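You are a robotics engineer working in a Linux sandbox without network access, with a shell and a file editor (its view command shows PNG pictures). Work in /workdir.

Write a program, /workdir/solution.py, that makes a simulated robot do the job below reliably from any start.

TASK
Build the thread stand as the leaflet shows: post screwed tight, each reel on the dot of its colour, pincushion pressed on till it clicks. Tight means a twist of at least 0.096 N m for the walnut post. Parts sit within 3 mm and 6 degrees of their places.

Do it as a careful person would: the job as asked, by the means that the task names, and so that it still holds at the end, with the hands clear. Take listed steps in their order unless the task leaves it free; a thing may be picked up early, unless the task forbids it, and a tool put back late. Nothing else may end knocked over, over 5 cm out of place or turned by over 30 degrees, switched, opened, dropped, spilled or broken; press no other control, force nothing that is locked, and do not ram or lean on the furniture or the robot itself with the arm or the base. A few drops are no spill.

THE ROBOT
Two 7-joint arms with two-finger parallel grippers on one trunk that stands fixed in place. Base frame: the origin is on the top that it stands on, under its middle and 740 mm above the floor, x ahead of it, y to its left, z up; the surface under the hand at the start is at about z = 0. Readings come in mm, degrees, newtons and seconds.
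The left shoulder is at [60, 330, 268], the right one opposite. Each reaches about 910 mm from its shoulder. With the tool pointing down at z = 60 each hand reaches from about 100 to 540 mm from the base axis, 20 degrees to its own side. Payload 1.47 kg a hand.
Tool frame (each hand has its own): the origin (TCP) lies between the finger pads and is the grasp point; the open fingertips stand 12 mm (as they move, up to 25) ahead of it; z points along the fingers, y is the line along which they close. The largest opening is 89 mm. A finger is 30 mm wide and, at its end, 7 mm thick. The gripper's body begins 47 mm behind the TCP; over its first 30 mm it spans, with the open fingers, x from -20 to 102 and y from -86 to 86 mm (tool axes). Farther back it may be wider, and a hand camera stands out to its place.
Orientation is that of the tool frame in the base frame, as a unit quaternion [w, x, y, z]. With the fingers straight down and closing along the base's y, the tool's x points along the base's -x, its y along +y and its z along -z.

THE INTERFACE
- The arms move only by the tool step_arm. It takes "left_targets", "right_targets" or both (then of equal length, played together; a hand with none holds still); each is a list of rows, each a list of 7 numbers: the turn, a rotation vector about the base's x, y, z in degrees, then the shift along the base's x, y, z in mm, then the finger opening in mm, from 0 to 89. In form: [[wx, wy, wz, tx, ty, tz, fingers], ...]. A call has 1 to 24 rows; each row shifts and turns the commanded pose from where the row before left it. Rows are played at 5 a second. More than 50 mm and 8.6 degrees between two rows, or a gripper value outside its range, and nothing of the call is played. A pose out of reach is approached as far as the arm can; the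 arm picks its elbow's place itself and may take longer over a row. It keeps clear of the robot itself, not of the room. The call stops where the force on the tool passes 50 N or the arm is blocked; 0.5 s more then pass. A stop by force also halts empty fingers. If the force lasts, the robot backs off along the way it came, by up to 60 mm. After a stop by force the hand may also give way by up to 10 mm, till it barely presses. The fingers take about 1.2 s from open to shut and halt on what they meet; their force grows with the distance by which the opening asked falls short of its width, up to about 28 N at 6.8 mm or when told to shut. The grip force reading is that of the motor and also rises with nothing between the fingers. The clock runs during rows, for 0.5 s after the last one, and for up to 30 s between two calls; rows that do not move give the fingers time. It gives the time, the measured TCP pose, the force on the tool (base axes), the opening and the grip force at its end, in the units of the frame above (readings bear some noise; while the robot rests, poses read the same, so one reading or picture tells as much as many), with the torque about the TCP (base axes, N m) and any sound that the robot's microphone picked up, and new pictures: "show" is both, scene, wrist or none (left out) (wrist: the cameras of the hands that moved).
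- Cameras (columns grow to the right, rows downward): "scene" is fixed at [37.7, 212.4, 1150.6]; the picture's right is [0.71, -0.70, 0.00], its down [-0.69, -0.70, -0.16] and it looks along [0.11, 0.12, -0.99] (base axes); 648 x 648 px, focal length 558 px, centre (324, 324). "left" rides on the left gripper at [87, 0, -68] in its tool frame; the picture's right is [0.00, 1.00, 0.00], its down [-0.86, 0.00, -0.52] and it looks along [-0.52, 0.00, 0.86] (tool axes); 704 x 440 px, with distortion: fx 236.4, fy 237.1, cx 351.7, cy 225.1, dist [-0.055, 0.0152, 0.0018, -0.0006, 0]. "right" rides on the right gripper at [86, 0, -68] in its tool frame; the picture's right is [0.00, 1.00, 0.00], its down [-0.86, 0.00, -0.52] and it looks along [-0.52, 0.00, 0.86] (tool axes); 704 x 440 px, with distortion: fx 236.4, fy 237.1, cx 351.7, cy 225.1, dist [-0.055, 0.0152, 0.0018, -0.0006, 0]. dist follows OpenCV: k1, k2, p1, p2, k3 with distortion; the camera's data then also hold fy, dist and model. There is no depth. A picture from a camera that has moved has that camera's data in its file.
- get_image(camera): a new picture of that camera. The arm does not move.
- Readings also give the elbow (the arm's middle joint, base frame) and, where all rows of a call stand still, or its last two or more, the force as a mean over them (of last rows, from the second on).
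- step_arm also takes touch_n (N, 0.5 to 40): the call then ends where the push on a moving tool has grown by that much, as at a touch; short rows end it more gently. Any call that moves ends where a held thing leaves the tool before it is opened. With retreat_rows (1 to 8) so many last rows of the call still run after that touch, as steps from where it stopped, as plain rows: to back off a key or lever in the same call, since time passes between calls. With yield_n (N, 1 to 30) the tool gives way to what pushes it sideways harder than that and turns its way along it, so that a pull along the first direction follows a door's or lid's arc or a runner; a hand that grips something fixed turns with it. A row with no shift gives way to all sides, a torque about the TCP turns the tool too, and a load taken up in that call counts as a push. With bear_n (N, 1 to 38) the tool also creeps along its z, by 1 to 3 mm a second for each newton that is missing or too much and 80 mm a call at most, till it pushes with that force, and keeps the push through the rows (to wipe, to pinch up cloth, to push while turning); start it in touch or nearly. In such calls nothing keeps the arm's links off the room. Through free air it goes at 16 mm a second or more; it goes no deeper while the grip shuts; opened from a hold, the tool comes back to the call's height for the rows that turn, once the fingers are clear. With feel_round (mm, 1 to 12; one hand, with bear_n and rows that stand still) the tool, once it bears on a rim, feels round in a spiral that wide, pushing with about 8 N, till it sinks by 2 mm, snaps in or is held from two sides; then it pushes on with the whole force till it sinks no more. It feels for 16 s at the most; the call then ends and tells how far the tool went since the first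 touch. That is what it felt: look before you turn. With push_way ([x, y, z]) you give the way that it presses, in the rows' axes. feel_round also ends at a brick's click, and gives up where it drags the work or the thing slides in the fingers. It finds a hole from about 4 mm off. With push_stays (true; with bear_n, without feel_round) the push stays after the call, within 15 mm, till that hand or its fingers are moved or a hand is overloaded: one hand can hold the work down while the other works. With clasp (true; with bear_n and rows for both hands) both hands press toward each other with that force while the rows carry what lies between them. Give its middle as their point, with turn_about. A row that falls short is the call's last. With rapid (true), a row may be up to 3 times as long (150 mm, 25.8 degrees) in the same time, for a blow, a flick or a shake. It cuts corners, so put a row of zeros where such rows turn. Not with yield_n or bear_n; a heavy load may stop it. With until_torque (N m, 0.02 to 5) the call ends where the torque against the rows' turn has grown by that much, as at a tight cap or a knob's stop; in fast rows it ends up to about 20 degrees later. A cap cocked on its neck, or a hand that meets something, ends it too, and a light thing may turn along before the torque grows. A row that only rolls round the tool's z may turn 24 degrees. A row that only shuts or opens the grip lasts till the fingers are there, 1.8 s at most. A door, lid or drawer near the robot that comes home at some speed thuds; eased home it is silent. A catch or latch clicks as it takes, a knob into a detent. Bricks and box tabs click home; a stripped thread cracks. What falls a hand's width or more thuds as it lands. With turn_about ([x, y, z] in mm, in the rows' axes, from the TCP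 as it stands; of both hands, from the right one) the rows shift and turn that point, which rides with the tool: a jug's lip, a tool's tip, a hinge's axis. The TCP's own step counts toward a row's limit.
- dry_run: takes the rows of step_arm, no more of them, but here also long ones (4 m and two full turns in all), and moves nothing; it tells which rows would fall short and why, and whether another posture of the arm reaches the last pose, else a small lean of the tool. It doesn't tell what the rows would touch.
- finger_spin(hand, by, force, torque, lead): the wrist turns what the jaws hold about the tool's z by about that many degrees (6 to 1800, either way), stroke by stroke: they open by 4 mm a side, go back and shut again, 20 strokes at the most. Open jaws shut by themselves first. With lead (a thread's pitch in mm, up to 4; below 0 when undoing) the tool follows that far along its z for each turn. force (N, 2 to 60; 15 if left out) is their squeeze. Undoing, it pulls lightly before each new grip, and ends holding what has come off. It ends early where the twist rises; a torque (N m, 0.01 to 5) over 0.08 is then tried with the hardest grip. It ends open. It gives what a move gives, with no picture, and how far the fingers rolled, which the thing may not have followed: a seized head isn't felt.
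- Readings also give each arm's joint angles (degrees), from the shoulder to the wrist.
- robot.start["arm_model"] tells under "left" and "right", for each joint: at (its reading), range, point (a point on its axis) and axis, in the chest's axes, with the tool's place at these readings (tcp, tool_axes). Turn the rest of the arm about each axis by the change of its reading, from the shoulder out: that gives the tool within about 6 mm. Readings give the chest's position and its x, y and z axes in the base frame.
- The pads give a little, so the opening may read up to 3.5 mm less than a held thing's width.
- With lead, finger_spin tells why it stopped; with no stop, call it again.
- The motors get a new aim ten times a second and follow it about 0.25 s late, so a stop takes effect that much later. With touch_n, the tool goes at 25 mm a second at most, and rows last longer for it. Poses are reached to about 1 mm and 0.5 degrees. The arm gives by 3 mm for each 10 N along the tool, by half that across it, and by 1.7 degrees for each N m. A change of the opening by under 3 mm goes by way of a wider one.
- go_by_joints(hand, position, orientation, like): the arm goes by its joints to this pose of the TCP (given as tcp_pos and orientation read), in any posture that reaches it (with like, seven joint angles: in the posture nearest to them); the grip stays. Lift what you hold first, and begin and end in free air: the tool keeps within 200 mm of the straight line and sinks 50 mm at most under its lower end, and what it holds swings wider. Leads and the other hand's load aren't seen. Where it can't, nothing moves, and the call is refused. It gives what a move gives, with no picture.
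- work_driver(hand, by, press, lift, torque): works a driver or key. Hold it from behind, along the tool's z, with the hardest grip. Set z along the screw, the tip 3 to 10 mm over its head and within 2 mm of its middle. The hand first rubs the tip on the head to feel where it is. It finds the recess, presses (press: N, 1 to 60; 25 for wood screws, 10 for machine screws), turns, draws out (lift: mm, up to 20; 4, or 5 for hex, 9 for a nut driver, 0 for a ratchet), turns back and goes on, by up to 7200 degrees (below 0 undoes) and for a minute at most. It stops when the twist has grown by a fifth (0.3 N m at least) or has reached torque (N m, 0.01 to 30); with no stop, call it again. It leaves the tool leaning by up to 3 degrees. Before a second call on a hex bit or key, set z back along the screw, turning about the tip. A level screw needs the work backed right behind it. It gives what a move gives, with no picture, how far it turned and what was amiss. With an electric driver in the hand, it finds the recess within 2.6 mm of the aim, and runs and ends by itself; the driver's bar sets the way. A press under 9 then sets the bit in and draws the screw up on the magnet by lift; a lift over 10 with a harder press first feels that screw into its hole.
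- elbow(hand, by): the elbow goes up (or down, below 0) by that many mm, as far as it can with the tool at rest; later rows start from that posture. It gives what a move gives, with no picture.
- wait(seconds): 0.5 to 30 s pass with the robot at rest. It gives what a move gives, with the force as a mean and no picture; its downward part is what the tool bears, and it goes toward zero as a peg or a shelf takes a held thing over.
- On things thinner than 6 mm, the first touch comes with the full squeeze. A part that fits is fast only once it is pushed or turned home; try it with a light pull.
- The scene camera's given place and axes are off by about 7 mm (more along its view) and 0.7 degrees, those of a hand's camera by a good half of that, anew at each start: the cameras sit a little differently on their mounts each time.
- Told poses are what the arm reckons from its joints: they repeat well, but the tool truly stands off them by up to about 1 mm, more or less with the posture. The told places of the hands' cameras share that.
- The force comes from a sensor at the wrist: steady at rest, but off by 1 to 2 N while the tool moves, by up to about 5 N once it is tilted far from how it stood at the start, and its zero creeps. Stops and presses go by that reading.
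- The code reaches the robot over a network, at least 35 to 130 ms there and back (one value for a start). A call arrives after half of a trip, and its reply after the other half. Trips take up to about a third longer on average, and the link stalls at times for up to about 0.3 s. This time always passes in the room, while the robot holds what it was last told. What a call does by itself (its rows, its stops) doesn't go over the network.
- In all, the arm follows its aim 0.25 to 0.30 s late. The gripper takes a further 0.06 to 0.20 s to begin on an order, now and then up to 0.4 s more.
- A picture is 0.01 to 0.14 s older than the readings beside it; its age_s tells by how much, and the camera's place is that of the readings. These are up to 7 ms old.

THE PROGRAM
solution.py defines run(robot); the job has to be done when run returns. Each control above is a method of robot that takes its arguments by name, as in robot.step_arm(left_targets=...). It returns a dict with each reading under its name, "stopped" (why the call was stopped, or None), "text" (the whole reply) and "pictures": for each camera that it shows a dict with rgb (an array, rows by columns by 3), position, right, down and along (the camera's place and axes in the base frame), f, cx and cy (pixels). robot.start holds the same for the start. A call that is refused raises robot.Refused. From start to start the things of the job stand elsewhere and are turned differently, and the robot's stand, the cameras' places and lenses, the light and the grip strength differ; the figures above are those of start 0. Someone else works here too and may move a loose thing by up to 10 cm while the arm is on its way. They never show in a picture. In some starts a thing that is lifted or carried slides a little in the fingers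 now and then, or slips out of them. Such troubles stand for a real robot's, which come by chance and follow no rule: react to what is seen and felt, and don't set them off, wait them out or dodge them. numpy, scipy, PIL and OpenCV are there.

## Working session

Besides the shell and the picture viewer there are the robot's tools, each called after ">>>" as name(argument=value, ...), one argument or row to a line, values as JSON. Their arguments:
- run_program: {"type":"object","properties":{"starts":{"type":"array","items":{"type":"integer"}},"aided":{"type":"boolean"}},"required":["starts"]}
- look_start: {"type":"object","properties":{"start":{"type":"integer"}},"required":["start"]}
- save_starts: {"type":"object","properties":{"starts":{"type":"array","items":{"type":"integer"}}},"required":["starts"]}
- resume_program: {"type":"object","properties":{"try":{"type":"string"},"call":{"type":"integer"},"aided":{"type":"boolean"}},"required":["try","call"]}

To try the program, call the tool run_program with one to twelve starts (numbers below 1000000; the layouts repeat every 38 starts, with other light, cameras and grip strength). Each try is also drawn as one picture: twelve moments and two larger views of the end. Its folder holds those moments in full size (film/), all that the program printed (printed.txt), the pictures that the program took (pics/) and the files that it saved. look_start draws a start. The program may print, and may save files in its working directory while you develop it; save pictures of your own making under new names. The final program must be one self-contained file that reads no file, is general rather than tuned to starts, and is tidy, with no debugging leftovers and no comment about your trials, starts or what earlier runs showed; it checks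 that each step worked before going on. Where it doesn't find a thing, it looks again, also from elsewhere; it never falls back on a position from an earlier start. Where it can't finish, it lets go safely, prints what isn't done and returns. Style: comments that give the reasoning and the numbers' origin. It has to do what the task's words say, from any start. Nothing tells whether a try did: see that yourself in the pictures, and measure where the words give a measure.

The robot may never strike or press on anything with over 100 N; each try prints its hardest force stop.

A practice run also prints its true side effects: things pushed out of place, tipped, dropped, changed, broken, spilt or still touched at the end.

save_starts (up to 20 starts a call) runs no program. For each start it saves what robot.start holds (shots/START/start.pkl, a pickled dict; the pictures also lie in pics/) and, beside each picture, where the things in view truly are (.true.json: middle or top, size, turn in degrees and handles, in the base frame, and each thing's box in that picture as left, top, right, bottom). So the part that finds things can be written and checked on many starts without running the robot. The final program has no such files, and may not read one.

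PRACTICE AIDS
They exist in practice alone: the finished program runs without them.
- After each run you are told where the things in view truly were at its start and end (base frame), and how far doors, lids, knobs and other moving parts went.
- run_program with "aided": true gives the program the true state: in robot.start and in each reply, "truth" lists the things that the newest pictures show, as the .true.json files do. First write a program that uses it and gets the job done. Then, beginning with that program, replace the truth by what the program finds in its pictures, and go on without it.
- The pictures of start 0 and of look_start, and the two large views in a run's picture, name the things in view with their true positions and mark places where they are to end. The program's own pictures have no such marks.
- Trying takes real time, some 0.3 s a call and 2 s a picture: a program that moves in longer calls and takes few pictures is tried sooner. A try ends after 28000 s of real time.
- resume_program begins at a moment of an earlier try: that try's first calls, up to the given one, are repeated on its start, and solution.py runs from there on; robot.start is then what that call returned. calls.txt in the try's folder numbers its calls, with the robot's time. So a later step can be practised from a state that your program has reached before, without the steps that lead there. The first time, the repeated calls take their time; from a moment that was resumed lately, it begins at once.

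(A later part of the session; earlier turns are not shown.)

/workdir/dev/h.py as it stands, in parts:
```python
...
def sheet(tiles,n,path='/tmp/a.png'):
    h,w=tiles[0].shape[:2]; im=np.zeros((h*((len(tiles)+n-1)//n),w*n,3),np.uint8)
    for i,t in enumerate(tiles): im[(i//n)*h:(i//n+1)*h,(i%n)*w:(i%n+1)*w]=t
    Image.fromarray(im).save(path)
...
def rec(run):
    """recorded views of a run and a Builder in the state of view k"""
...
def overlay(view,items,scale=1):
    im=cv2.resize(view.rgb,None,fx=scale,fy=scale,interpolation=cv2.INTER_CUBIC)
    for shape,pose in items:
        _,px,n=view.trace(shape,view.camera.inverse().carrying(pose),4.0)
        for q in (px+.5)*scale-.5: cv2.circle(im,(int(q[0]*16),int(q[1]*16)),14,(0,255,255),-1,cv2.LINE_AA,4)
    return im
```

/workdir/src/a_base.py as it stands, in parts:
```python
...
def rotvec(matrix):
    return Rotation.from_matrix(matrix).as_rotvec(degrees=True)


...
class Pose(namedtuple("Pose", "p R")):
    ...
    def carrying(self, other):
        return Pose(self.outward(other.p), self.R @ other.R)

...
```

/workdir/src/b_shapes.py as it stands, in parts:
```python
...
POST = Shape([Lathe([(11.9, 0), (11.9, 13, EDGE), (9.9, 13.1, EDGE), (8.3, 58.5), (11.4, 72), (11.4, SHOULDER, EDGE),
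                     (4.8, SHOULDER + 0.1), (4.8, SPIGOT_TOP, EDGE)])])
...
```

```bash
cd /workdir; cat src/h_job.py; cat dev/wrap.py dev/h.py dev/ed.py
```

```text
# ---------------------------------------------------------------- the job

EASY = 2.6          # a transfer that costs more is better split in two, by way of the table
TIGHT = 0.15        # N m: the task asks for 0.096, and the wrist's reading is good to about 0.02


class Builder(Lookout):

    def go(self, arm, goal):
        """Travels to the pose, if need be from the plain posture."""
        if not self.travel(arm, goal):
            self.rise(arm, arm.bearing(goal.p))
            if not self.travel(arm, goal):
                raise Setback(f"the {arm.side} arm finds no way")

    def tester(self, arm):
        """A test for poses that asks the robot itself, but not twice about nearly the same pose."""
        verdicts = []

        def reached(tool):
            for other, verdict in verdicts:
                if np.abs(other.R - tool.R).max() < (0.02 if verdict else 0.15) and np.abs(other.p - tool.p).max() < 8:
                    return verdict
            if len(verdicts) < 50:
                verdicts.append((tool, self.reaches(arm, tool)))
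                note("reach", verdicts[-1][1], desc(arm, tool))  #DEV
                return verdicts[-1][1]
            return False
        return reached

    def first_reached(self, arm, choices):
        return next(filter(self.tester(arm), (tool for _, tool in choices)), None)

    def plan(self, part, staged):
        """The arm and the pick for a part, and whether it can go straight to its seat from there."""
        @functools.cache
        def transfers(arm, direct):
            if direct:
                return self.transfers(arm, part, lambda grasp: self.mountings(arm, part, grasp))
            spots = self.spots(part)
            return self.transfers(arm, part, lambda grasp: self.settings(arm, part, grasp, spots))

        for direct, most in ((True, np.inf if staged else EASY), (False, np.inf), (True, np.inf)):
            offers = [(arm, [one for one in transfers(arm, direct) if one[0] < most]) for arm in self.arms]
            for arm, options in sorted([offer for offer in offers if offer[1]],
                                       key=lambda offer: offer[1][0][0] + 0.4 * self.parked(offer[0])):
                self.use(arm, part.middle)
                arm.opening = part.opening
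                reached = self.tester(arm)
                pick = next((pick for _, pick, put in options if reached(put) and reached(pick)), None)
                note("plan", part.name, arm.side, direct, options[0][0], pick and desc(arm, pick))  #DEV
                if pick:
                    return arm, pick, direct
        raise Setback(f"neither hand can take the {part.name}")

    def take(self, arm, part, pick):
        """Looks at the part from afar and from close above, grips it and lifts it."""
        self.go(arm, hover(pick))
        views = []
        for last in (False, True):
            before = part.middle
            views.append(self.look(arm))
            self.examine(views, part)
            if not last:
                self.mind_neighbours(views[0], part)
            aim = pick.shifted(part.middle - before)
            change, pick = min(((np.linalg.norm(tool.p - aim.p) + np.linalg.norm(rotvec(tool.R @ aim.R.T)), tool)
                                for _, tool in part.grasps()), key=lambda one: one[0], default=(np.inf, None))
            if change > 15 or self.hindrance(arm, pick, part.opening, self.things(part)) == np.inf:
                raise Setback(f"the {part.name} does not lie as it seemed")
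            top = part.pose.outward(part.shape.skin)[:, 2].max()
            above = pick.raised(top + 8 - pick.outward(fingertip(part.opening) * UP)[2])
            if not (arm.line(pick, step=5, touch_n=5) if last else arm.line(above, step=20)):
                note("touch", arm.pose.p - pick.p, arm.stopped)  #DEV
                raise Setback(f"the hand met something on its way down to the {part.name}")
        arm.set_fingers(0)
        note("grip", part.name, arm.width, arm.force, arm.pose.p - pick.p)  #DEV
        if abs(arm.width - part.form.width) > 5:
            arm.set_fingers(part.opening)
            raise Setback(f"the fingers closed to {arm.width:.0f} mm on the {part.name}")
        grasp = part.held_by(arm.pose)
        # The pads bring the part to the middle between them.
        arm.load, arm.grasp = part, grasp.shifted([0, -grasp.outward(part.form.pinch * UP)[1], 0])
        if not arm.line(pick.raised(40), step=10):
            raise Setback(f"the {part.name} did not come up")

    def let_go(self, arm):
        part = arm.load
        part.pose = arm.pose.carrying(arm.grasp)
        arm.load = None
        arm.set_fingers(part.opening)
        self.back_off(arm, part)

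    def back_off(self, arm, part):
        """Goes straight up till the fingers are clear of the part, and on to where it is in full view."""
        tool, top = arm.told, part.pose.outward(part.shape.skin)[:, 2].max()
        clear = tool.raised(max(0, top + 8 - tool.outward(fingertip(part.opening) * UP)[2]))
        arm.play(between(tool, clear, 12) + between(clear, hover(tool).raised(max(0, clear.p[2] - hover(tool).p[2])), 25))

    def set_down(self, arm):
        """Stands the held part on a free spot of the table."""
        part = arm.load
        part.pose = arm.pose.carrying(arm.grasp)
        put = self.first_reached(arm, self.settings(arm, part, arm.grasp, self.spots(part)))
        if put is None:
            raise Setback(f"there is no place to set the {part.name} down")
        note("set down", part.name, desc(arm, put), put.p)  #DEV
        self.go(arm, put.raised(30))
        self.measure_grasp(self.look(arm))
        put = put.raised(-part.shape.bottom(put.carrying(arm.grasp)))
        arm.line(put.raised(12), step=10)
        arm.line(put.raised(-5), step=1.5, touch_n=2.5)
        note("set", arm.pose.p - put.p, arm.force, arm.stopped)  #DEV
        self.let_go(arm)
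        axes = swing(part.pose.axis, UP) @ part.pose.R if part.lean < 30 else part.pose.R
        part.pose = part.shape.resting(part.middle, 0, axes)

    def mount(self, arm):
        """Carries the held part to its pin and slides it down to its seat."""
        part = arm.load
        put = self.first_reached(arm, self.mountings(arm, part, arm.grasp))
        if put is None:
            raise Setback(f"the {part.name} is not held so that it can be put on")
        note("mount", part.name, desc(arm, put))  #DEV
        top = max(other.pose.p[2] + other.shape.height for other in self.parts if other.fitted)
        early = put.carrying(arm.grasp).p[2] - part.seat.p[2]
        put = put.raised(-early)
        self.go(arm, put.raised(max(top + 20 - part.seat.p[2], part.pin + 35)))
        for height in (part.pin + 10, part.pin + 3):
            view = self.look(arm)
            self.measure_grasp(view)
            self.measure_stand(view, part)
            _, put = min(part.mountings(arm.grasp), key=lambda one: one[0] + np.abs(one[1].R - put.R).max(), default=(0, None))
            if put is None or self.hindrance(arm, put.raised(early), part.opening, self.things(part)) == np.inf:
                raise Setback(f"the {part.name} has slid too far in the fingers")
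            arm.told = arm.pose
            level = put.raised(max(arm.pose.p[2] - put.p[2], height))
            if not arm.play(between(arm.told, level, 10) + between(level, put.raised(height), 20)):
                raise Setback(f"the {part.name} met something above its pin")
        self.slide_on(arm, part, put, early)

    def slide_on(self, arm, part, put, early):
        arm.told = arm.pose
        note("aim", arm.pose.p - put.p, rotvec(arm.pose.R @ put.R.T))  #DEV
        for _ in range(4):
            level = put.raised(arm.told.p[2] - put.p[2])
            arm.play([level] + between(level, put.raised(early if early > 1 else -3), 2), touch_n=4)
            short = arm.pose.p[2] - put.p[2]
            note("slide", part.name, arm.pose.p - put.p, arm.force, arm.stopped[:40], sounds(arm))  #DEV
            if short < early + 2:
                return
            if short > part.pin - 3:
                arm.play([arm.told] * 3, bear_n=8, feel_round=4, push_way=[0, 0, -1])
                note("feel", arm.pose.p - put.p, arm.force, tail(arm))  #DEV
                arm.told = arm.pose
                put = put.shifted((arm.pose.p - put.p) * [1, 1, 0])
            elif part is self.cushion:
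                return
        raise Setback(f"the {part.name} does not go down on its pin")

    def press(self, arm):
        for force in (10, 15, 20, 25, 30, 36):
            arm.play([arm.told] * 8, bear_n=force, push_way=[0, 0, -1])
            arm.told = arm.pose
            note("press", force, arm.pose.p, arm.force, tail(arm))  #DEV
            if "click" in arm.reply["text"]:
                return

    def screw_post(self):
        """Takes the post's head from straight above and spins it till the twist is reached."""
        post = self.post
        point = post.pose.outward((post.form.pinch + fingertip(post.form.width) - post.form.depth) * UP)
        things = self.things(post)

        def awkward(arm, azimuth):
            return sum(self.hindrance(arm, tool_pose(point, azimuth + roll), post.opening, things) for roll in (-60, 0, 60))

        choices = [(awkward(arm, arm.bearing(point) + roll) + self.parked(arm) + abs(roll) / 90, arm, roll)
                   for arm in self.arms for roll in range(-90, 91, 30)]
        for cost, arm, roll in sorted(choices, key=lambda choice: choice[0]):
            grip = tool_pose(point, arm.bearing(point) + roll)
            self.use(arm, point)
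            if self.reaches(arm, grip):
                break
        arm.opening = post.opening
        self.go(arm, grip.raised(60))
        self.measure_stand(self.look(arm), post)
        grip = tool_pose([*post.pose.p[:2], point[2]], grip.azimuth)
        arm.told = arm.pose
        if not (arm.line(grip.raised(60)) and arm.line(grip, step=5, touch_n=5)):
            raise Setback("the hand met something on its way down to the post")
        for _ in range(4):
            arm.call("finger_spin", by=900, force=20, torque=TIGHT, lead=1.25)
            note("spin", arm.pose.p - grip.p, arm.stopped, tail(arm))  #DEV
            if "torque asked" in arm.stopped:
                break
        tight, sunk = "torque asked" in arm.stopped, grip.p[2] - arm.pose.p[2]
        arm.set_fingers(post.opening)
        post.pose = post.pose.raised(BOSS_TOP - post.pose.p[2])
        self.back_off(arm, post)
        if not tight:
            raise Setback("the post did not get tight")

    def recover(self):
        """After a setback: a part still in the fingers is set down, and the hands go up."""
        for arm in self.arms:
            part = arm.load
            if part and arm.width < part.form.width - 6:
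                arm.load, self.lost_at[part], part.pose = None, arm.pose.p, None
            if not self.parked(arm):
                arm.line(arm.told.raised(max(0, min(70, 200 - arm.told.p[2]))), step=10)
            if arm.load:
                self.set_down(arm)

    def add(self, part):
        """One step of the leaflet, tried till the part is seen in its seat."""
        staged = troubled = False
        for _ in range(8):
            try:
                if troubled:
                    self.recover()
                troubled = False
                if part.pose is None:
                    self.find(part, self.lost_at.pop(part, None))
                self.lost_at[part] = part.middle
                arm, pick, direct = self.plan(part, staged)
                self.take(arm, part, pick)
                if not direct:
                    self.set_down(arm)
                    staged = True
                    continue
                self.mount(arm)
                if part is self.cushion:
                    self.press(arm)
                self.let_go(arm)
                part.pose = Pose(part.seat.p, part.pose.R)
                view = self.look(arm)
                self.measure_stand(view, part)
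                if not self.sits(view, part):
                    raise Setback(f"the {part.name} does not sit right")
                part.fitted = True
                return True
            except Setback as setback:
                print(f"{setback}; trying again")
                note("SETBACK", setback)  #DEV
                troubled = True
        return False

    def build(self):
        self.lost_at = {}
        for offset in (0, 15, -12):
            try:
                self.get_bearings(offset)
                break
            except Setback as setback:
                print(f"{setback}; looking again")
        for part in self.parts[1:]:
            if not self.add(part):
                return
            if part is self.post:
                self.screw_post()


def run(robot):
    builder = Builder(robot)
    builder.build()


# ---- development wrapper: log + recorded views
import pickle, time, traceback, re
_LOG = open("log.txt", "w", buffering=1); _REC = []; _ST = {"t": 0, "n": 0, "truth": {}}
def _f(x):
    if isinstance(x, np.ndarray): return "[" + " ".join(f"{v:.1f}" for v in x.ravel()) + "]"
    if isinstance(x, (float, np.floating)): return f"{x:.2f}"
    if isinstance(x, dict): return " ".join(f"{k}={_f(v)}" for k, v in x.items())
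    return str(x).replace("\n", " | ")
def note(*a): print(f"{_ST['t']:.0f}s #{_ST['n']} v{len(_REC)-1}", *map(_f, a), file=_LOG)
def desc(a, t): return f"r{a.radius(t.p):.0f} th{a.bearing(t.p):.0f} roll{wrap(t.azimuth-a.bearing(t.p)):.0f} t{t.tilt:.0f}"
def tail(arm): return ' | '.join(l for l in arm.reply['text'].split('\n') if not re.match('left_|right_|chest|t:',l))[:330]
def sounds(arm): return {k: v for k, v in arm.reply.items() if "sound" in k}
class _Robot:
    def __init__(self, robot): self._r = robot; self.start = robot.start; self.Refused = robot.Refused
    def __getattr__(self, name):
        def call(**k):
            _ST["n"] += 1
            r = getattr(self._r, name)(**k); _ST["t"] = r.get("t", _ST["t"]); _ST["last"] = r
            for key, v in r.items():
                if "sound" in key and v: note("SOUND", key, v)
            if "left the tool" in (r.get("stopped") or ""): note("LOST", r["stopped"])
            if name == "dry_run" and "short" in r["text"]: note("dry", re.sub(r"(, \d+)+", "", r["text"])[:170])
            return r
        return call
_look = Lookout.look
def _rec(self, arm):
    v = _look(self, arm); r = _ST["last"]; pic = dict(r["pictures"][arm.side])
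    pic["rgb"] = cv2.imencode(".png", pic["rgb"])[1]
    _REC.append(dict(side=arm.side, pic=pic, p=arm.pose.p, R=arm.pose.R, w=arm.width, lens=tuple(arm.lens), truth=r.get("truth"), t=_ST["t"], n=_ST["n"],
                     load=arm.load and self.parts.index(arm.load), grasp=arm.grasp and tuple(arm.grasp), joints=arm.joints,
                     parts=[(p.pose and tuple(p.pose), p.fitted) for p in self.parts]))
    _ST["B"] = self
    return v
Lookout.look = _rec
_run = run
def run(robot):
    try: _run(_Robot(robot))
    except Exception: print(traceback.format_exc()[-700:]); note(traceback.format_exc())
    B = _ST.get("B"); note("END", B and [p.name for p in B.parts if not p.fitted], "cpu", time.process_time())
    pickle.dump(dict(views=_REC, chart=B and [q.astype(np.float32) for q in (B.top, B.bare, B.boards, B.clutter)], lens=B and [tuple(a.lens) for a in B.arms]), open("rec.pkl", "wb"))
import sys,pickle,glob,types,os
sys.path.insert(0,'/workdir')
src=''.join(open(f).read() for f in sorted(glob.glob('/workdir/src/*.py')))
exec(compile(src,'src','exec'),globals())
from PIL import Image
np.set_printoptions(precision=2,suppress=True,linewidth=170)
def fake_arm(side):
    a=Arm.__new__(Arm); a.side=side; a.lens=Pose(np.zeros(3),np.eye(3)); a.shoulder=np.array([60,330 if side=='left' else -330,268.]); a.load=None; a.pillars=[Lathe([(64,0),(64,330)],(60,y)) for y in(330,-330)]+[Lathe([(52,0),(52,130)])]; return a
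def load(path):
    D=pickle.load(open(path,'rb')); arms={s:fake_arm(s) for s in('left','right')}; V=[]
    for v in D['views']:
        a=arms[v['side']]; a.pose=Pose(v['p'],v['R']); a.width=v['w']; w=View(v['pic'],a); w.tag=v['tag']; w.target=v.get('target'); V.append(w)
    return V,arms,D['things']
def crop(view,shape,pose,r=None,size=300,draw=True):
    seen=view.camera.inverse().carrying(pose); c=view.pixels(seen.outward([0,0,shape.height/2]))
    if r is None: r=1.25*max(shape.radius,shape.height/2)*236/seen.outward([0,0,shape.height/2])[2]+4
    k=size/(2*r); M=np.array([[k,0,size/2-k*c[0]],[0,k,size/2-k*c[1]]])
    im=cv2.warpAffine(view.rgb,M,(size,size),flags=cv2.INTER_CUBIC)
    if draw:
        _,px,n=view.trace(shape,seen,2.0)
        for q in px@M[:,:2].T+M[:,2]: cv2.circle(im,(int(q[0]*16),int(q[1]*16)),16,(0,255,255),-1,cv2.LINE_AA,4)
    return im[::-1,::-1]
def sheet(tiles,n,path='/tmp/a.png'):
    h,w=tiles[0].shape[:2]; im=np.zeros((h*((len(tiles)+n-1)//n),w*n,3),np.uint8)
    for i,t in enumerate(tiles): im[(i//n)*h:(i//n+1)*h,(i%n)*w:(i%n+1)*w]=t
    Image.fromarray(im).save(path)
def truth_pose(t):
    return Pose(np.array([*t['centre'][:2],t['foot_top_z'][0]],float),turn([0,0,t['yaw']]))
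def load2(s):
    f=f'/workdir/runs/008_start{s}/data.pkl'; L=pickle.load(open('/tmp/lens2.pkl','rb')); V,arms,things=load(f)
    for side,a in arms.items(): a.lens=Pose(*L[f,side])
    return V,arms,things,Pose(*L[f])
S8=[2,4,11,12,14,15,18,22,25,32,36,3]
def _f(x):
    if isinstance(x, np.ndarray): return "[" + " ".join(f"{v:.1f}" for v in x.ravel()) + "]"
    if isinstance(x, (float, np.floating)): return f"{x:.2f}"
    if isinstance(x, dict): return " ".join(f"{k}={_f(v)}" for k, v in x.items())
    return str(x)
QUIET=[False]
def note(*a):
    if not QUIET[0]: print(*map(_f,a))
def desc(a,t): return f"r{a.radius(t.p):.0f} roll{wrap(t.azimuth-a.bearing(t.p)):.0f} t{t.tilt:.0f}"
def rec(run):
    """recorded views of a run and a Builder in the state of view k"""
    D=pickle.load(open(f'/workdir/runs/{run}/rec.pkl','rb')); s=int(run.split('start')[1])%38
    st=pickle.load(open(f'/workdir/shots/{s}/start.pkl','rb')); B=Builder(types.SimpleNamespace(start=st)); B.top,B.bare,B.boards,B.clutter=[q.astype(float) for q in D['chart']]
    for a,l in zip(B.arms,D['lens']): a.lens=Pose(*l)
    def at(k,state=True):
        v=D['views'][k]; a=B.arms[v['side']=='right']; a.pose=a.told=Pose(v['p'],v['R']); a.width=v['w']
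        if state:
            for b in B.arms: b.load=None
            for p,(q,f) in zip(B.parts,v['parts']): p.pose=q and Pose(*q); p.fitted=f
            if v['load']: a.load=B.parts[v['load']]; a.grasp=Pose(*v['grasp'])
        w=View(dict(v['pic'],rgb=cv2.imdecode(v['pic']['rgb'],-1)),a); w.rec=v; return w
    return B,at,D
def overlay(view,items,scale=1):
    im=cv2.resize(view.rgb,None,fx=scale,fy=scale,interpolation=cv2.INTER_CUBIC)
    for shape,pose in items:
        _,px,n=view.trace(shape,view.camera.inverse().carrying(pose),4.0)
        for q in (px+.5)*scale-.5: cv2.circle(im,(int(q[0]*16),int(q[1]*16)),14,(0,255,255),-1,cv2.LINE_AA,4)
    return im
def ed(path,*pairs):
    p='/workdir/src/'+path; s=open(p).read()
    for old,new in zip(pairs[::2],pairs[1::2]):
        if isinstance(old,tuple):
            i=s.index(old[0]); j=s.index(old[1],i) if old[1] else len(s); s=s[:i]+new+s[j:]
        else:
            assert s.count(old)==1,(s.count(old),old); s=s.replace(old,new)
    open(p,'w').write(s)
```

```bash
cd /workdir; for s in 0 6 22; do echo "=== $s"; grep -v -E ' (reach|dry|neighbour) ' runs/010_start$s/log.txt | head -48 | cut -c1-210; done
```

```text
=== 0
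50s #49 v7 swings 125 90 [242.8 206.1 -0.0]
107s #93 v17 cal right 5 0.84 [245.3 200.8 0.0] [-2.0 -1.9 -0.6] [0.2 0.2 0.2]
150s #119 v22 cal left 5 0.82 [244.0 201.4 0.0] [4.0 0.2 -1.7] [0.2 0.1 0.2]
150s #119 v22 found tier 0.86 [230.7 30.6 21.1] 0.00
150s #119 v22 found pincushion 0.81 [261.8 -171.1 31.4] 0.00
150s #119 v22 found post 0.64 [201.1 -173.8 65.0] 0.00
150s #119 v22 found blue reel 1.15 [220.3 609.5 29.9] 0.00
150s #119 v22 found red reel 1.04 [349.7 417.5 21.8] 0.00
150s #119 v22 found green reel 0.99 [104.7 577.0 23.3] 0.00
150s #119 v22 found yellow reel 0.95 [400.2 560.0 22.9] 0.00
150s #119 v22 found thimble 0.55 [265.1 579.9 11.6] 0.00
150s #119 v22 found thimble 0.50 [126.4 672.4 9.6] 0.00
188s #126 v22 plan post left True 0.51 r523 th-74 roll74 t0
191s #129 v23 examine post 0.69 [200.7 -172.2 64.0] 0.00
193s #131 v24 examine post 0.70 [200.1 -172.4 63.4] 0.00
198s #133 v24 grip post 22.70 [0.1 0.0 0.1] [0.6 1.3 0.1]
200s #135 v24 mount post r225 th-35 roll5 t-0
203s #138 v25 grasps 0.39 0.31 [-0.1 -22.9 -0.4]
203s #138 v25 grasp post 21 0.54 [11.9 0.7 1.3] [0.8 -10.2 6.7]
203s #138 v25 stand foot 0.81 [0.1 0.4 -0.4] [-0.2 0.1 -0.0]
203s #138 v25 SETBACK the post has slid too far in the fingers
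205s #140 v25 set down post r384 th-32 roll32 t10 [387.3 129.3 86.4]
208s #143 v26 grasps 0.41 0.32 [-0.4 -21.9 -1.4]
208s #143 v26 grasp post 21 0.64 [-11.0 -0.4 0.8] [0.2 10.1 -1.5]
212s #145 v26 set [0.4 -0.3 -0.8] [0.3 0.0 0.3] stopped in row 11 (left hand): the force on the tool changed by as much as was asked; the commanded pose now lies on the row's line, as far along as the tool got
216s #149 v26 plan post left True 0.52 r387 th-31 roll76 t0
220s #152 v27 examine post 0.11 [391.9 132.6 55.6] 0.00
220s #152 v27 SETBACK the post is not where it was seen
468s #338 v71 SETBACK the post is not to be seen
724s #519 v110 SETBACK the post is not to be seen
995s #699 v149 SETBACK the post is not to be seen
1268s #875 v188 SETBACK the post is not to be seen
1535s #1052 v227 SETBACK the post is not to be seen
1803s #1233 v266 SETBACK the post is not to be seen
1803s #1233 v266 END ['post', 'green reel', 'blue reel', 'red reel', 'yellow reel', 'tier', 'thimble', 'thimble', 'pincushion'] cpu 574.24
=== 6
47s #47 v7 swings 125 90 [195.8 145.4 -0.0]
101s #92 v17 cal right 5 0.87 [195.3 149.0 0.0] [-0.8 0.5 -7.6] [0.1 0.2 -0.4]
140s #118 v22 cal left 5 0.77 [194.4 148.6 0.0] [-2.2 3.1 2.3] [-0.1 0.1 -0.1]
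140s #118 v22 found tier 0.87 [180.6 -21.8 21.3] 0.00
140s #118 v22 found pincushion 0.83 [285.6 -279.6 23.2] 0.00
140s #118 v22 found post 0.61 [150.5 -228.9 64.5] 0.00
140s #118 v22 found green reel 1.06 [321.9 382.0 20.4] 0.00
140s #118 v22 found red reel 0.98 [317.2 530.9 21.9] 0.00
140s #118 v22 found blue reel 0.88 [228.9 268.5 20.8] 0.00
140s #118 v22 found yellow reel 0.76 [339.1 441.6 21.9] 0.00
140s #118 v22 found thimble 0.73 [230.6 348.4 10.4] 0.00
140s #118 v22 found thimble 0.45 [105.5 505.8 10.3] 0.00
178s #125 v22 plan post left True 0.73 r566 th-81 roll96 t-10
182s #128 v23 examine post 0.64 [149.9 -225.8 62.2] 0.00
184s #130 v24 examine post 0.67 [149.7 -226.4 61.9] 0.00
189s #132 v24 grip post 22.90 [0.2 -0.4 -0.5] [0.4 -0.4 0.3]
190s #134 v24 mount post r227 th-53 roll53 t-10
193s #137 v25 grasps 0.28 0.32 [-0.7 -23.9 -3.2]
193s #137 v25 grasp post 21 0.40 [29.4 -1.4 5.8] [-0.9 -24.9 -4.1]
193s #137 v25 stand foot 0.76 [-0.3 -0.0 -0.2] [-0.1 0.2 0.0]
196s #139 v26 grasps 0.37 0.42 [0.1 -24.6 -0.3]
196s #139 v26 grasp post 21 0.37 [0.1 -0.3 -0.1] [0.0 -0.0 -0.0]
196s #139 v26 stand foot 0.71 [0.5 0.0 0.4] [-0.1 0.3 -0.0]
198s #140 v26 SETBACK the post met something above its pin
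494s #349 v70 SETBACK the post is not to be seen
754s #529 v109 SETBACK the post is not to be seen
1020s #710 v148 SETBACK the post is not to be seen
1291s #890 v187 SETBACK the post is not to be seen
1554s #1070 v226 SETBACK the post is not to be seen
1816s #1250 v265 SETBACK the post is not to be seen
2085s #1430 v304 SETBACK the post is not to be seen
2085s #1430 v304 END ['post', 'green reel', 'blue reel', 'red reel', 'yellow reel', 'tier', 'thimble', 'thimble', 'pincushion'] cpu 699.11
=== 22
41s #42 v7 swings 15 90 [482.3 -42.3 -0.0]
70s #68 v14 cal right 5 0.84 [488.7 -43.4 0.0] [2.1 -3.4 -4.0] [0.1 -0.1 0.0]
97s #89 v19 cal left 5 0.79 [488.2 -42.4 0.0] [-1.0 -0.0 -0.4] [-0.3 0.1 -0.2]
97s #89 v19 found tier 0.85 [670.0 -68.5 21.7] 0.00
97s #89 v19 found pincushion 0.85 [619.8 37.3 20.1] 0.00
97s #89 v19 found post 0.55 [871.1 -95.9 56.3] 4.05
97s #89 v19 found red reel 1.17 [302.5 -94.9 29.4] 0.00
97s #89 v19 found green reel 1.15 [349.3 33.4 21.6] 0.00
97s #89 v19 found yellow reel 1.03 [265.7 63.6 19.7] 0.00
97s #89 v19 found blue reel 0.96 [144.4 -27.4 25.1] 0.00
97s #89 v19 found thimble 0.63 [339.2 -30.9 11.0] 0.00
97s #89 v19 found thimble 0.61 [240.1 5.4 10.2] 0.00
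142s #99 v19 plan post right True 2.27 r836 th16 roll-1 t46
145s #102 v20 examine post 0.72 [874.7 -99.2 57.8] 0.00
147s #104 v21 examine post 0.84 [873.8 -99.3 61.4] 0.00
152s #106 v21 grip post 22.80 [0.5 -0.6 0.7] [0.3 0.6 -0.3]
153s #108 v21 mount post r508 th34 roll-34 t50
157s #111 v22 grasps 0.30 0.26 [0.1 -24.9 0.4]
157s #111 v22 grasp post 21 0.53 [-3.7 -0.2 -7.6] [-0.1 -2.3 -0.3]
157s #111 v22 stand foot 0.69 [-0.4 -1.4 0.1] [0.0 0.1 -0.2]
158s #112 v22 SETBACK the post met something above its pin
296s #225 v47 found post 0.42 [387.6 -18.3 20.9] 98.41
334s #236 v47 plan post left False 1.19 r471 th-49 roll-113 t-28
338s #239 v48 examine post 0.69 [387.5 -17.4 20.9] 101.08
338s #239 v48 found thimble 0.73 [306.1 -0.3 10.9] 0.00
341s #241 v49 examine post 0.65 [390.0 -17.0 19.6] 102.35
346s #243 v49 grip post 22.80 [1.7 1.1 0.9] [-0.2 -0.3 0.0]
347s #245 v49 set down post r415 th-32 roll32 t74 [411.7 110.0 70.2]
355s #249 v50 grasps 0.50 0.23 [-0.2 -22.8 -0.9]
355s #249 v50 grasp post 21 0.65 [-0.3 -0.9 -1.4] [-0.5 -1.3 -1.5]
360s #251 v50 set [0.5 -0.8 1.3] [1.7 1.3 3.1] stopped in row 10 (left hand): the force on the tool changed by as much as was asked; the commanded pose now lies on the row's line, as far along as the tool got
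363s #272 v50 plan post left True 0.33 r432 th-31 roll31 t0
371s #275 v51 examine post 0.82 [428.7 111.4 54.5] 0.00
374s #277 v52 examine post 0.82 [428.5 111.1 53.9] 0.00
378s #279 v52 grip post 22.80 [0.2 0.2 -0.3] [0.3 0.1 0.8]
380s #305 v52 SETBACK the post is not held so that it can be put on
383s #307 v52 set down post r431 th-31 roll31 t-0 [430.3 110.0 87.3]
385s #310 v53 grasps 0.74 0.72 [0.2 -0.3 0.1]
385s #310 v53 grasp post 2 0.74 [-0.3 -0.4 1.0] [0.1 -0.0 -0.2]
389s #312 v53 set [0.3 0.2 -1.0] [0.9 0.6 0.0] stopped in row 12 (left hand): the force on the tool changed by as much as was asked; the commanded pose now lies on the row's line, as far along as the tool got
392s #340 v53 plan post left True 0.33 r432 th-30 roll30 t-10
396s #343 v54 examine post 0.81 [429.9 110.2 54.0] 0.00
398s #345 v55 examine post 0.78 [429.9 110.3 53.8] 0.00
403s #347 v55 grip post 22.80 [-0.3 -0.2 -0.7] [0.2 0.2 -0.6]
405s #354 v55 mount post r567 th-41 roll111 t-10
408s #357 v56 grasps 0.72 0.74 [0.5 0.0 -0.4]
408s #357 v56 grasp post 2 0.72 [-2.3 -0.6 0.7] [0.2 0.0 -0.1]
408s #357 v56 stand foot 0.80 [0.7 2.3 -1.0] [-0.0 0.1 0.2]
```

```bash
cd /workdir/dev; cat > /tmp/v1.py <<'E'
from h import *
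tiles=[]
for run,ks in (('010_start0',(25,26)),('010_start6',(25,26)),('010_start22',(22,50))):
    B,at,D=rec(run)
    for k in ks:
        v=at(k); a=v.arm
        print(run,k,v.tool.p,v.tool.tilt,a.grasp.p,rotvec(a.grasp.R), v.opening)
        print([ (t['name'],t.get('centre'),t.get('tilt')) for t in v.rec['truth'] if 'post' in t['name']])
        im=overlay(v,[(POST,v.tool.carrying(a.grasp))],2)
        tiles.append(im[200:880,380:1030])
sheet(tiles,3)
print(v.rec['truth'][0])
E
PYTHONPATH=. python /tmp/v1.py
```

```text
Traceback (most recent call last):
  File "/tmp/v1.py", line 1, in <module>
    from h import *
  File "/workdir/dev/h.py", line 4, in <module>
    exec(compile(src,'src','exec'),globals())
    ~~~~^^^^^^^^^^^^^^^^^^^^^^^^^^^^^^^^^^^^^
  File "src", line 5, in <module>
    from PIL import Image
    ^^^^^^^^^^
ModuleNotFoundError: No module named 'cv2'
```

View /tmp/a.png

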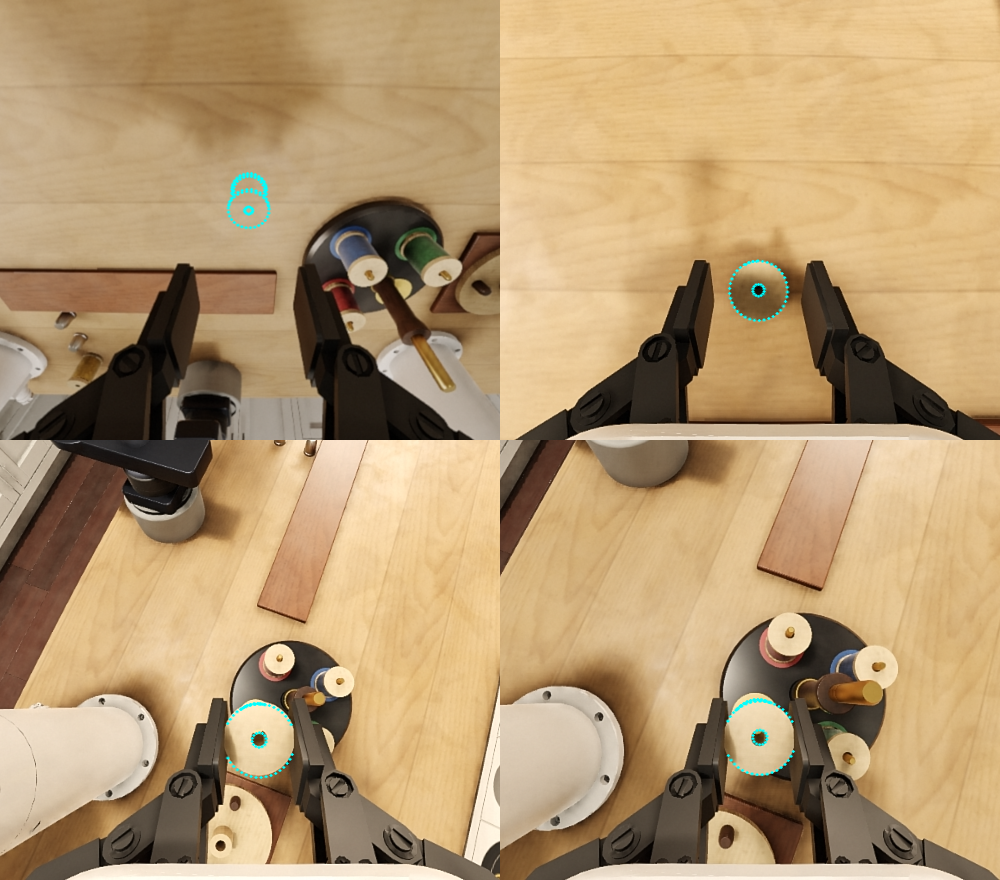

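```bash
cd /workdir/dev; cat > run.sh <<'E'
#!/bin/bash
# run a snippet from stdin with h.py loaded
cd /workdir/dev; cat > _snip.py; python _snip.py
E
chmod +x run.sh; ./run.sh < /tmp/v1.py
```

```text
010_start0 25 [245.1 201.4 172. ] 0.3618864437289616 [-0.41  0.   86.5 ] [180.     0.32  -0.18] 22.7
[('walnut post', [245.0, 201.0, 142.0], 3)]
010_start0 26 [387.6 129.  116.8] 9.869962026553438 [-12.31   0.67  85.25] [178.16 -10.2   15.77] 22.7
[('walnut post', [393.0, 128.0, 88.0], 10)]
010_start6 25 [197.1 148.5 172. ] -9.86952000515136 [12.55  0.37 85.65] [-175.51  -29.42   15.47] 9.7
[('walnut post', [197.0, 149.0, 106.0], 1)]
010_start6 26 [189.  146.8 131.4] 14.702703153861066 [-17.44  -1.04  85.09] [173.47  35.5   23.01] 9.7
[('walnut post', [215.0, 155.0, 72.0], 25)]
010_start22 22 [478.8 -41.5 166.5] 50.05473333116302 [-56.22  -0.11  59.74] [156.19  21.31  72.62] 9.7
[('walnut post', [489.0, -42.0, 103.0], 1)]
010_start22 50 [411.3 109.4 100.5] 74.06055866508603 [-62.42  -0.15  36.59] [-18.42 104.46 -13.79] 22.8
[('walnut post', [432.0, 110.0, 84.0], 2)]
{'name': 'iron stand foot', 'centre': [489.0, -43.0, 33.0], 'size': [152.0, 152.0, 66.0], 'yaw': 0.0, 'tilt': 0, 'foot_top_z': [0.0, 66.0]}
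```

View /tmp/a.png

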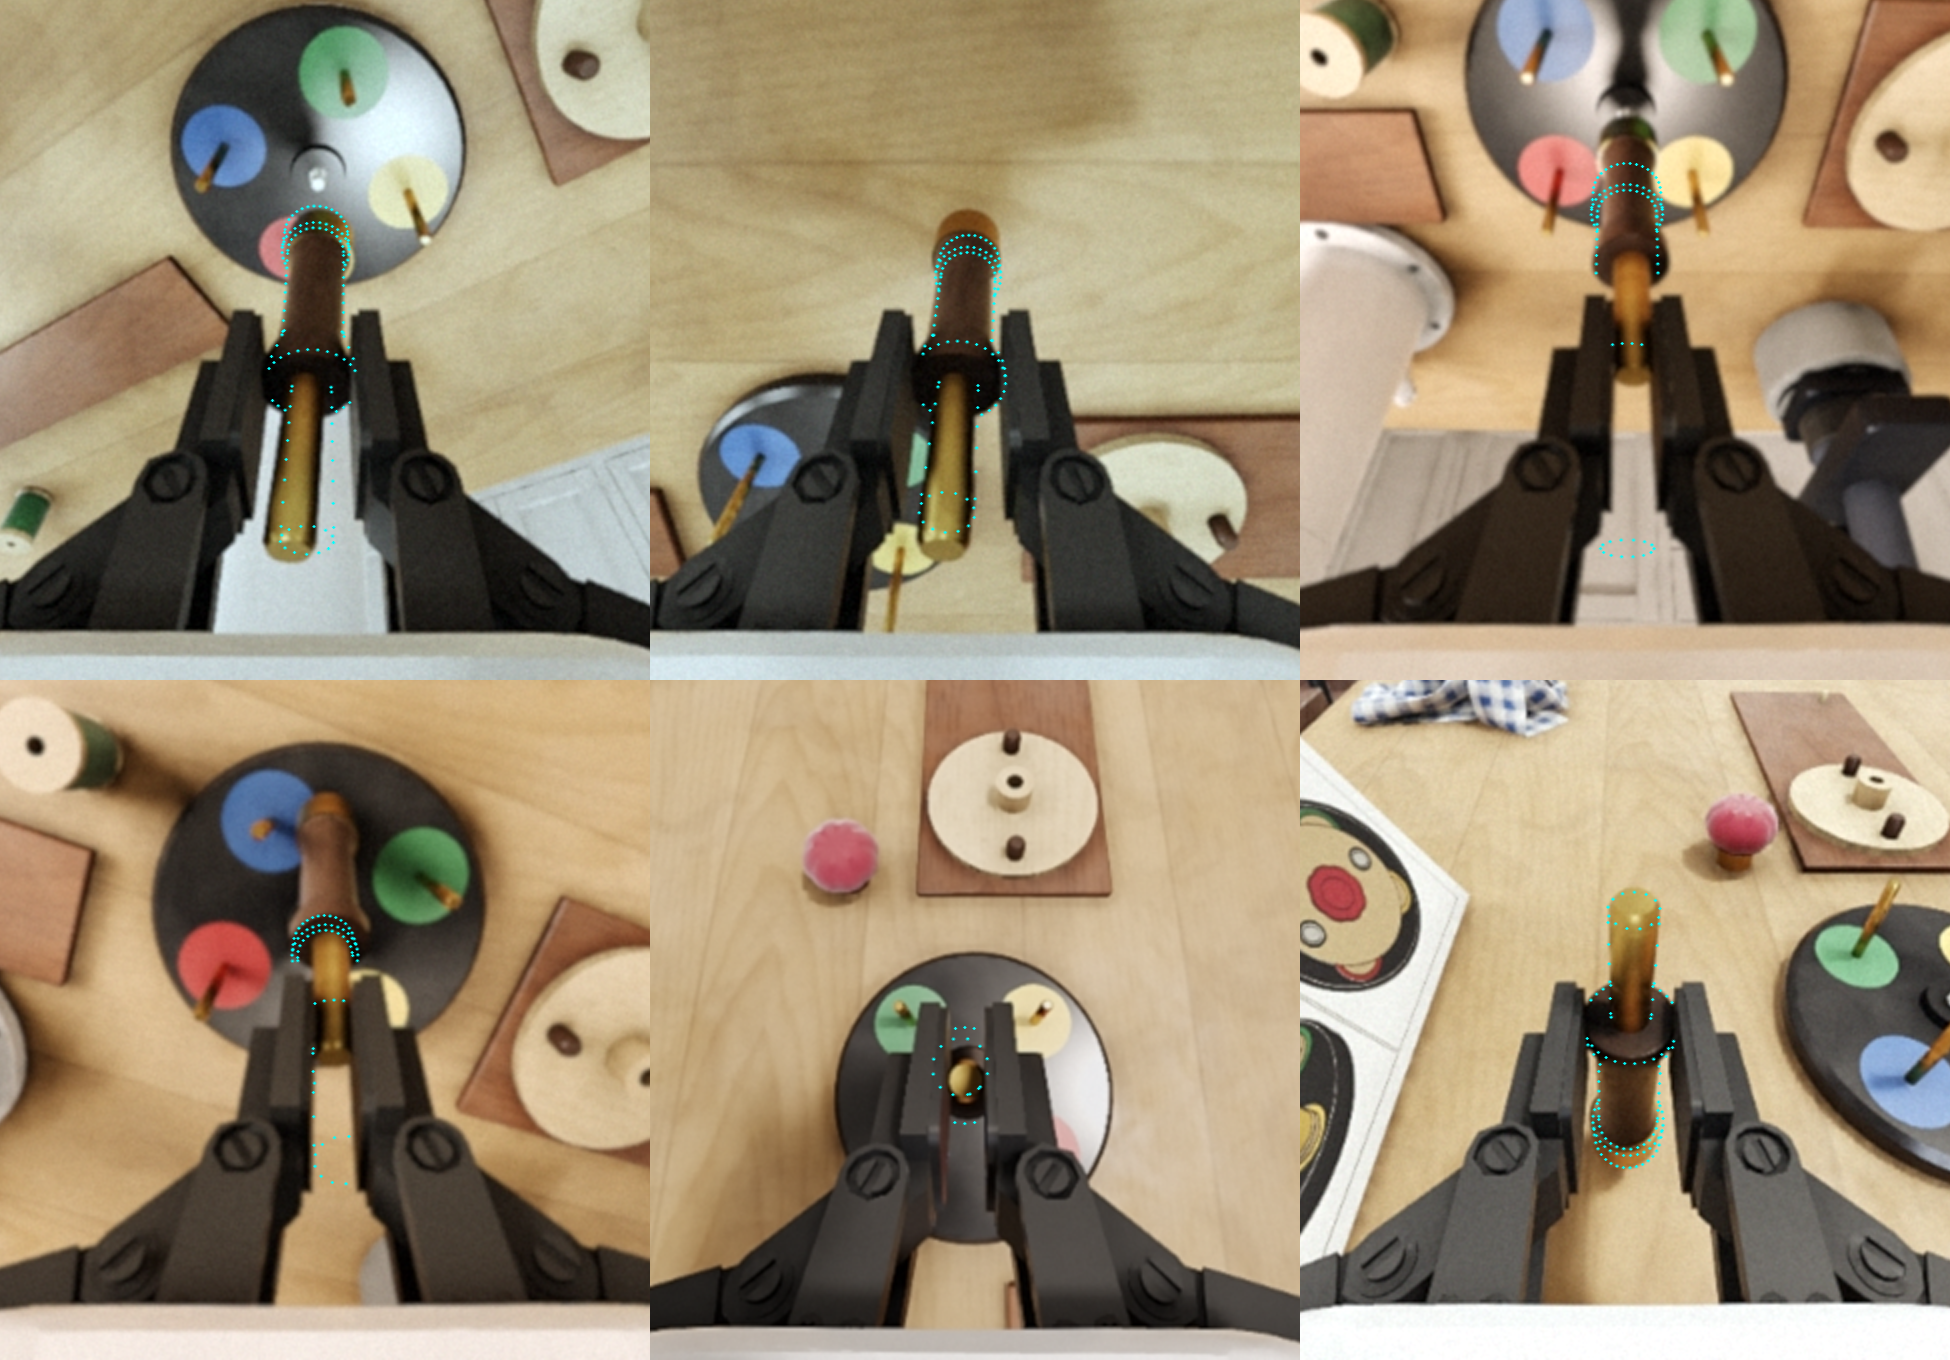

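```bash
cd /workdir; for s in 0 6 22 14; do echo "=== $s"; grep -E 'post|LOST|SOUND|spin' runs/009_start$s/log.txt | grep -v -E ' (reach|dry|neighbour|found) '| head -14 | cut -c1-200; done; ls runs/010_start6; sed -n 128,142p runs/010_start6/calls.txt | cut -c1-330
```

```text
=== 0
187s #124 v23 plan post left True 0.51 r523 th-74 roll74 t0
191s #127 v24 examine post 0.63 [200.2 -172.6 63.0] 0.00
193s #129 v25 examine post 0.63 [200.1 -172.6 63.2] 0.00
198s #131 v25 grip post 22.70 [-0.1 -0.0 0.1] [0.3 0.1 -0.3]
200s #133 v25 mount post r225 th-35 roll-5 t-0
203s #136 v26 grasp post 1 0.67 [1.3 0.1 0.8] [1.0 -0.3 3.2]
205s #138 v27 grasp post 1 0.66 [-0.1 0.3 -0.4] [0.1 0.0 0.2]
208s #140 v27 slide post [1.0 -0.6 6.5] [0.1 0.0 0.4] stopped in row 4 (left hand): the force  
217s #142 v27 slide post [0.0 -0.2 -1.9] [0.5 0.5 0.5] stopped in row 2 (left hand): the force  
220s #145 v28 sits post 0.57 [-0.5 0.5 -2.0] [-0.0 -0.0 50.7]
277s #152 v29 spin [0.1 -1.6 -3.6]   [-0.03, -0.02, 0.0] | right_gripper_width: 88.8 | right_grasp_force: 0.0 | right_joint angles: [-77.4, 4.1, -13.2, 95.5, 0.9, 80.4, -0.9] | right_elbow: [64.0, -40
324s #153 v29 spin [0.2 -1.3 -6.1] the twist at the wrist rose to the torque asked for rce: 0.0 | right_joint angles: [-77.3, 4.1, -13.2, 95.5, 0.9, 80.4, -0.9] | right_elbow: [64.0, -403.0, 557.0] | 
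=== 6
185s #121 v23 plan post left True 0.73 r565 th-81 roll96 t-10
189s #124 v24 examine post 0.67 [149.8 -226.3 62.2] 0.00
190s #126 v25 examine post 0.66 [149.7 -226.5 62.1] 0.00
196s #128 v25 grip post 22.90 [0.1 -0.1 -0.7] [0.4 0.1 0.1]
197s #130 v25 mount post r227 th-53 roll53 t-10
201s #133 v26 grasp post 1 0.69 [0.3 0.6 0.6] [-0.6 0.4 0.6]
202s #135 v27 grasp post 1 0.70 [-0.0 -0.1 0.4] [-0.2 -0.3 -0.2]
205s #137 v27 slide post [0.4 0.5 5.5] [0.1 -0.3 -1.5] stopped in row 5 (left hand): the force  
212s #139 v27 slide post [0.4 0.3 -1.5] [-2.9 -3.7 -0.5] stopped in row 2 (left hand): the force  
216s #142 v28 sits post 0.48 [-0.6 -0.2 -0.9] [-0.0 -0.0 81.5]
276s #149 v29 spin [0.6 1.2 -2.3]  nt: [0.04, -0.02, 0.01] | right_gripper_width: 88.9 | right_grasp_force: 0.1 | right_joint angles: [-96.1, 4.2, 6.4, 95.3, -0.4, 80.7, 0.1] | right_elbow: [58.1, -40
323s #150 v29 spin [0.4 1.0 -4.5] the twist at the wrist rose to the torque asked for _force: 0.0 | right_joint angles: [-96.0, 4.2, 6.3, 95.3, -0.4, 80.7, 0.1] | right_elbow: [58.1, -404.1, 556.0] | 
=== 22
174s #121 v23 plan post right True 2.09 r836 th16 roll-1 t40
178s #124 v24 examine post 0.66 [874.3 -99.3 56.7] 0.00
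180s #126 v25 examine post 0.69 [873.6 -99.5 63.4] 0.00
185s #128 v25 grip post 22.80 [0.4 -0.5 0.6] [0.0 -0.2 0.0]
186s #130 v25 mount post r509 th34 roll-34 t40
190s #133 v26 grasp post 1 0.72 [0.0 -0.1 0.5] [0.1 -0.1 0.0]
191s #135 v27 grasp post 1 0.77 [-0.1 0.2 -0.0] [0.1 -0.0 0.0]
194s #137 v27 slide post [0.7 -0.1 1.2] [0.1 -0.7 0.4] stopped in row 7 (right hand): the force 
198s #140 v28 sits post 0.67 [-1.1 0.1 1.3] [0.0 -0.0 -15.6]
265s #147 v29 spin [1.7 1.1 -3.8]  [0.03, -0.01, -0.02] | right_gripper_width: 34.4 | right_grasp_force: 0.1 | right_joint angles: [22.9, 17.0, 11.5, 116.6, -4.9, 45.9, 4.0] | right_elbow: [180.1, -26
311s #148 v29 spin [1.8 1.0 -5.7] the twist at the wrist rose to the torque asked for ce: 0.0 | right_joint angles: [22.0, 17.0, 12.2, 117.1, -4.7, 45.2, 13.7] | right_elbow: [180.9, -269.1, 533.1] | 
=== 14
172s #109 v20 plan post right True 0.33 r283 th-60 roll60 t-0
176s #112 v21 examine post 0.73 [200.8 -574.9 63.4] 0.00
178s #114 v22 examine post 0.72 [200.7 -574.7 63.8] 0.00
183s #116 v22 grip post 22.80 [-0.3 -0.1 -0.5] [0.2 -0.7 -0.1]
185s #118 v22 mount post r236 th34 roll-34 t-0
189s #121 v23 grasp post 1 0.73 [0.7 -0.1 1.4] [0.0 -0.7 0.1]
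190s #123 v24 grasp post 1 0.65 [-0.7 -0.1 0.5] [0.1 -0.2 0.0]
194s #125 v24 slide post [0.3 -0.2 1.5] [0.8 0.7 -3.2] stopped in row 7 (right hand): the force 
197s #128 v25 sits post 0.69 [0.6 0.2 1.3] [-0.0 0.0 90.3]
262s #140 v26 spin [0.7 -0.0 -2.5]  , -0.08, -0.01] | right_gripper_width: 34.3 | right_grasp_force: 0.1 | right_joint angles: [-4.1, -52.3, 44.2, 169.8, 40.3, 59.5, 149.3] | right_elbow: [-146.1, -27
308s #141 v26 spin [0.5 -0.4 -4.3] the twist at the wrist rose to the torque asked for  0.1 | right_joint angles: [6.2, -46.7, 33.4, 171.2, 30.4, 53.4, 102.9] | right_elbow: [-124.7, -321.0, 501.0] | 
calls.txt
film
film.png
log.txt
pics
printed.txt
rec.pkl
solution.py
128 181.8 s get_image
129 183.5 s step_arm
130 183.5 s get_image
131 187.3 s step_arm
132 188.7 s step_arm
133 190.1 s step_arm
134 190.2 s dry_run
135 190.2 s dry_run
136 193.4 s step_arm
137 193.5 s get_image
138 196.0 s step_arm
139 196.0 s get_image
140 197.6 s step_arm
141 199.6 s step_arm
142 199.6 s dry_run
```

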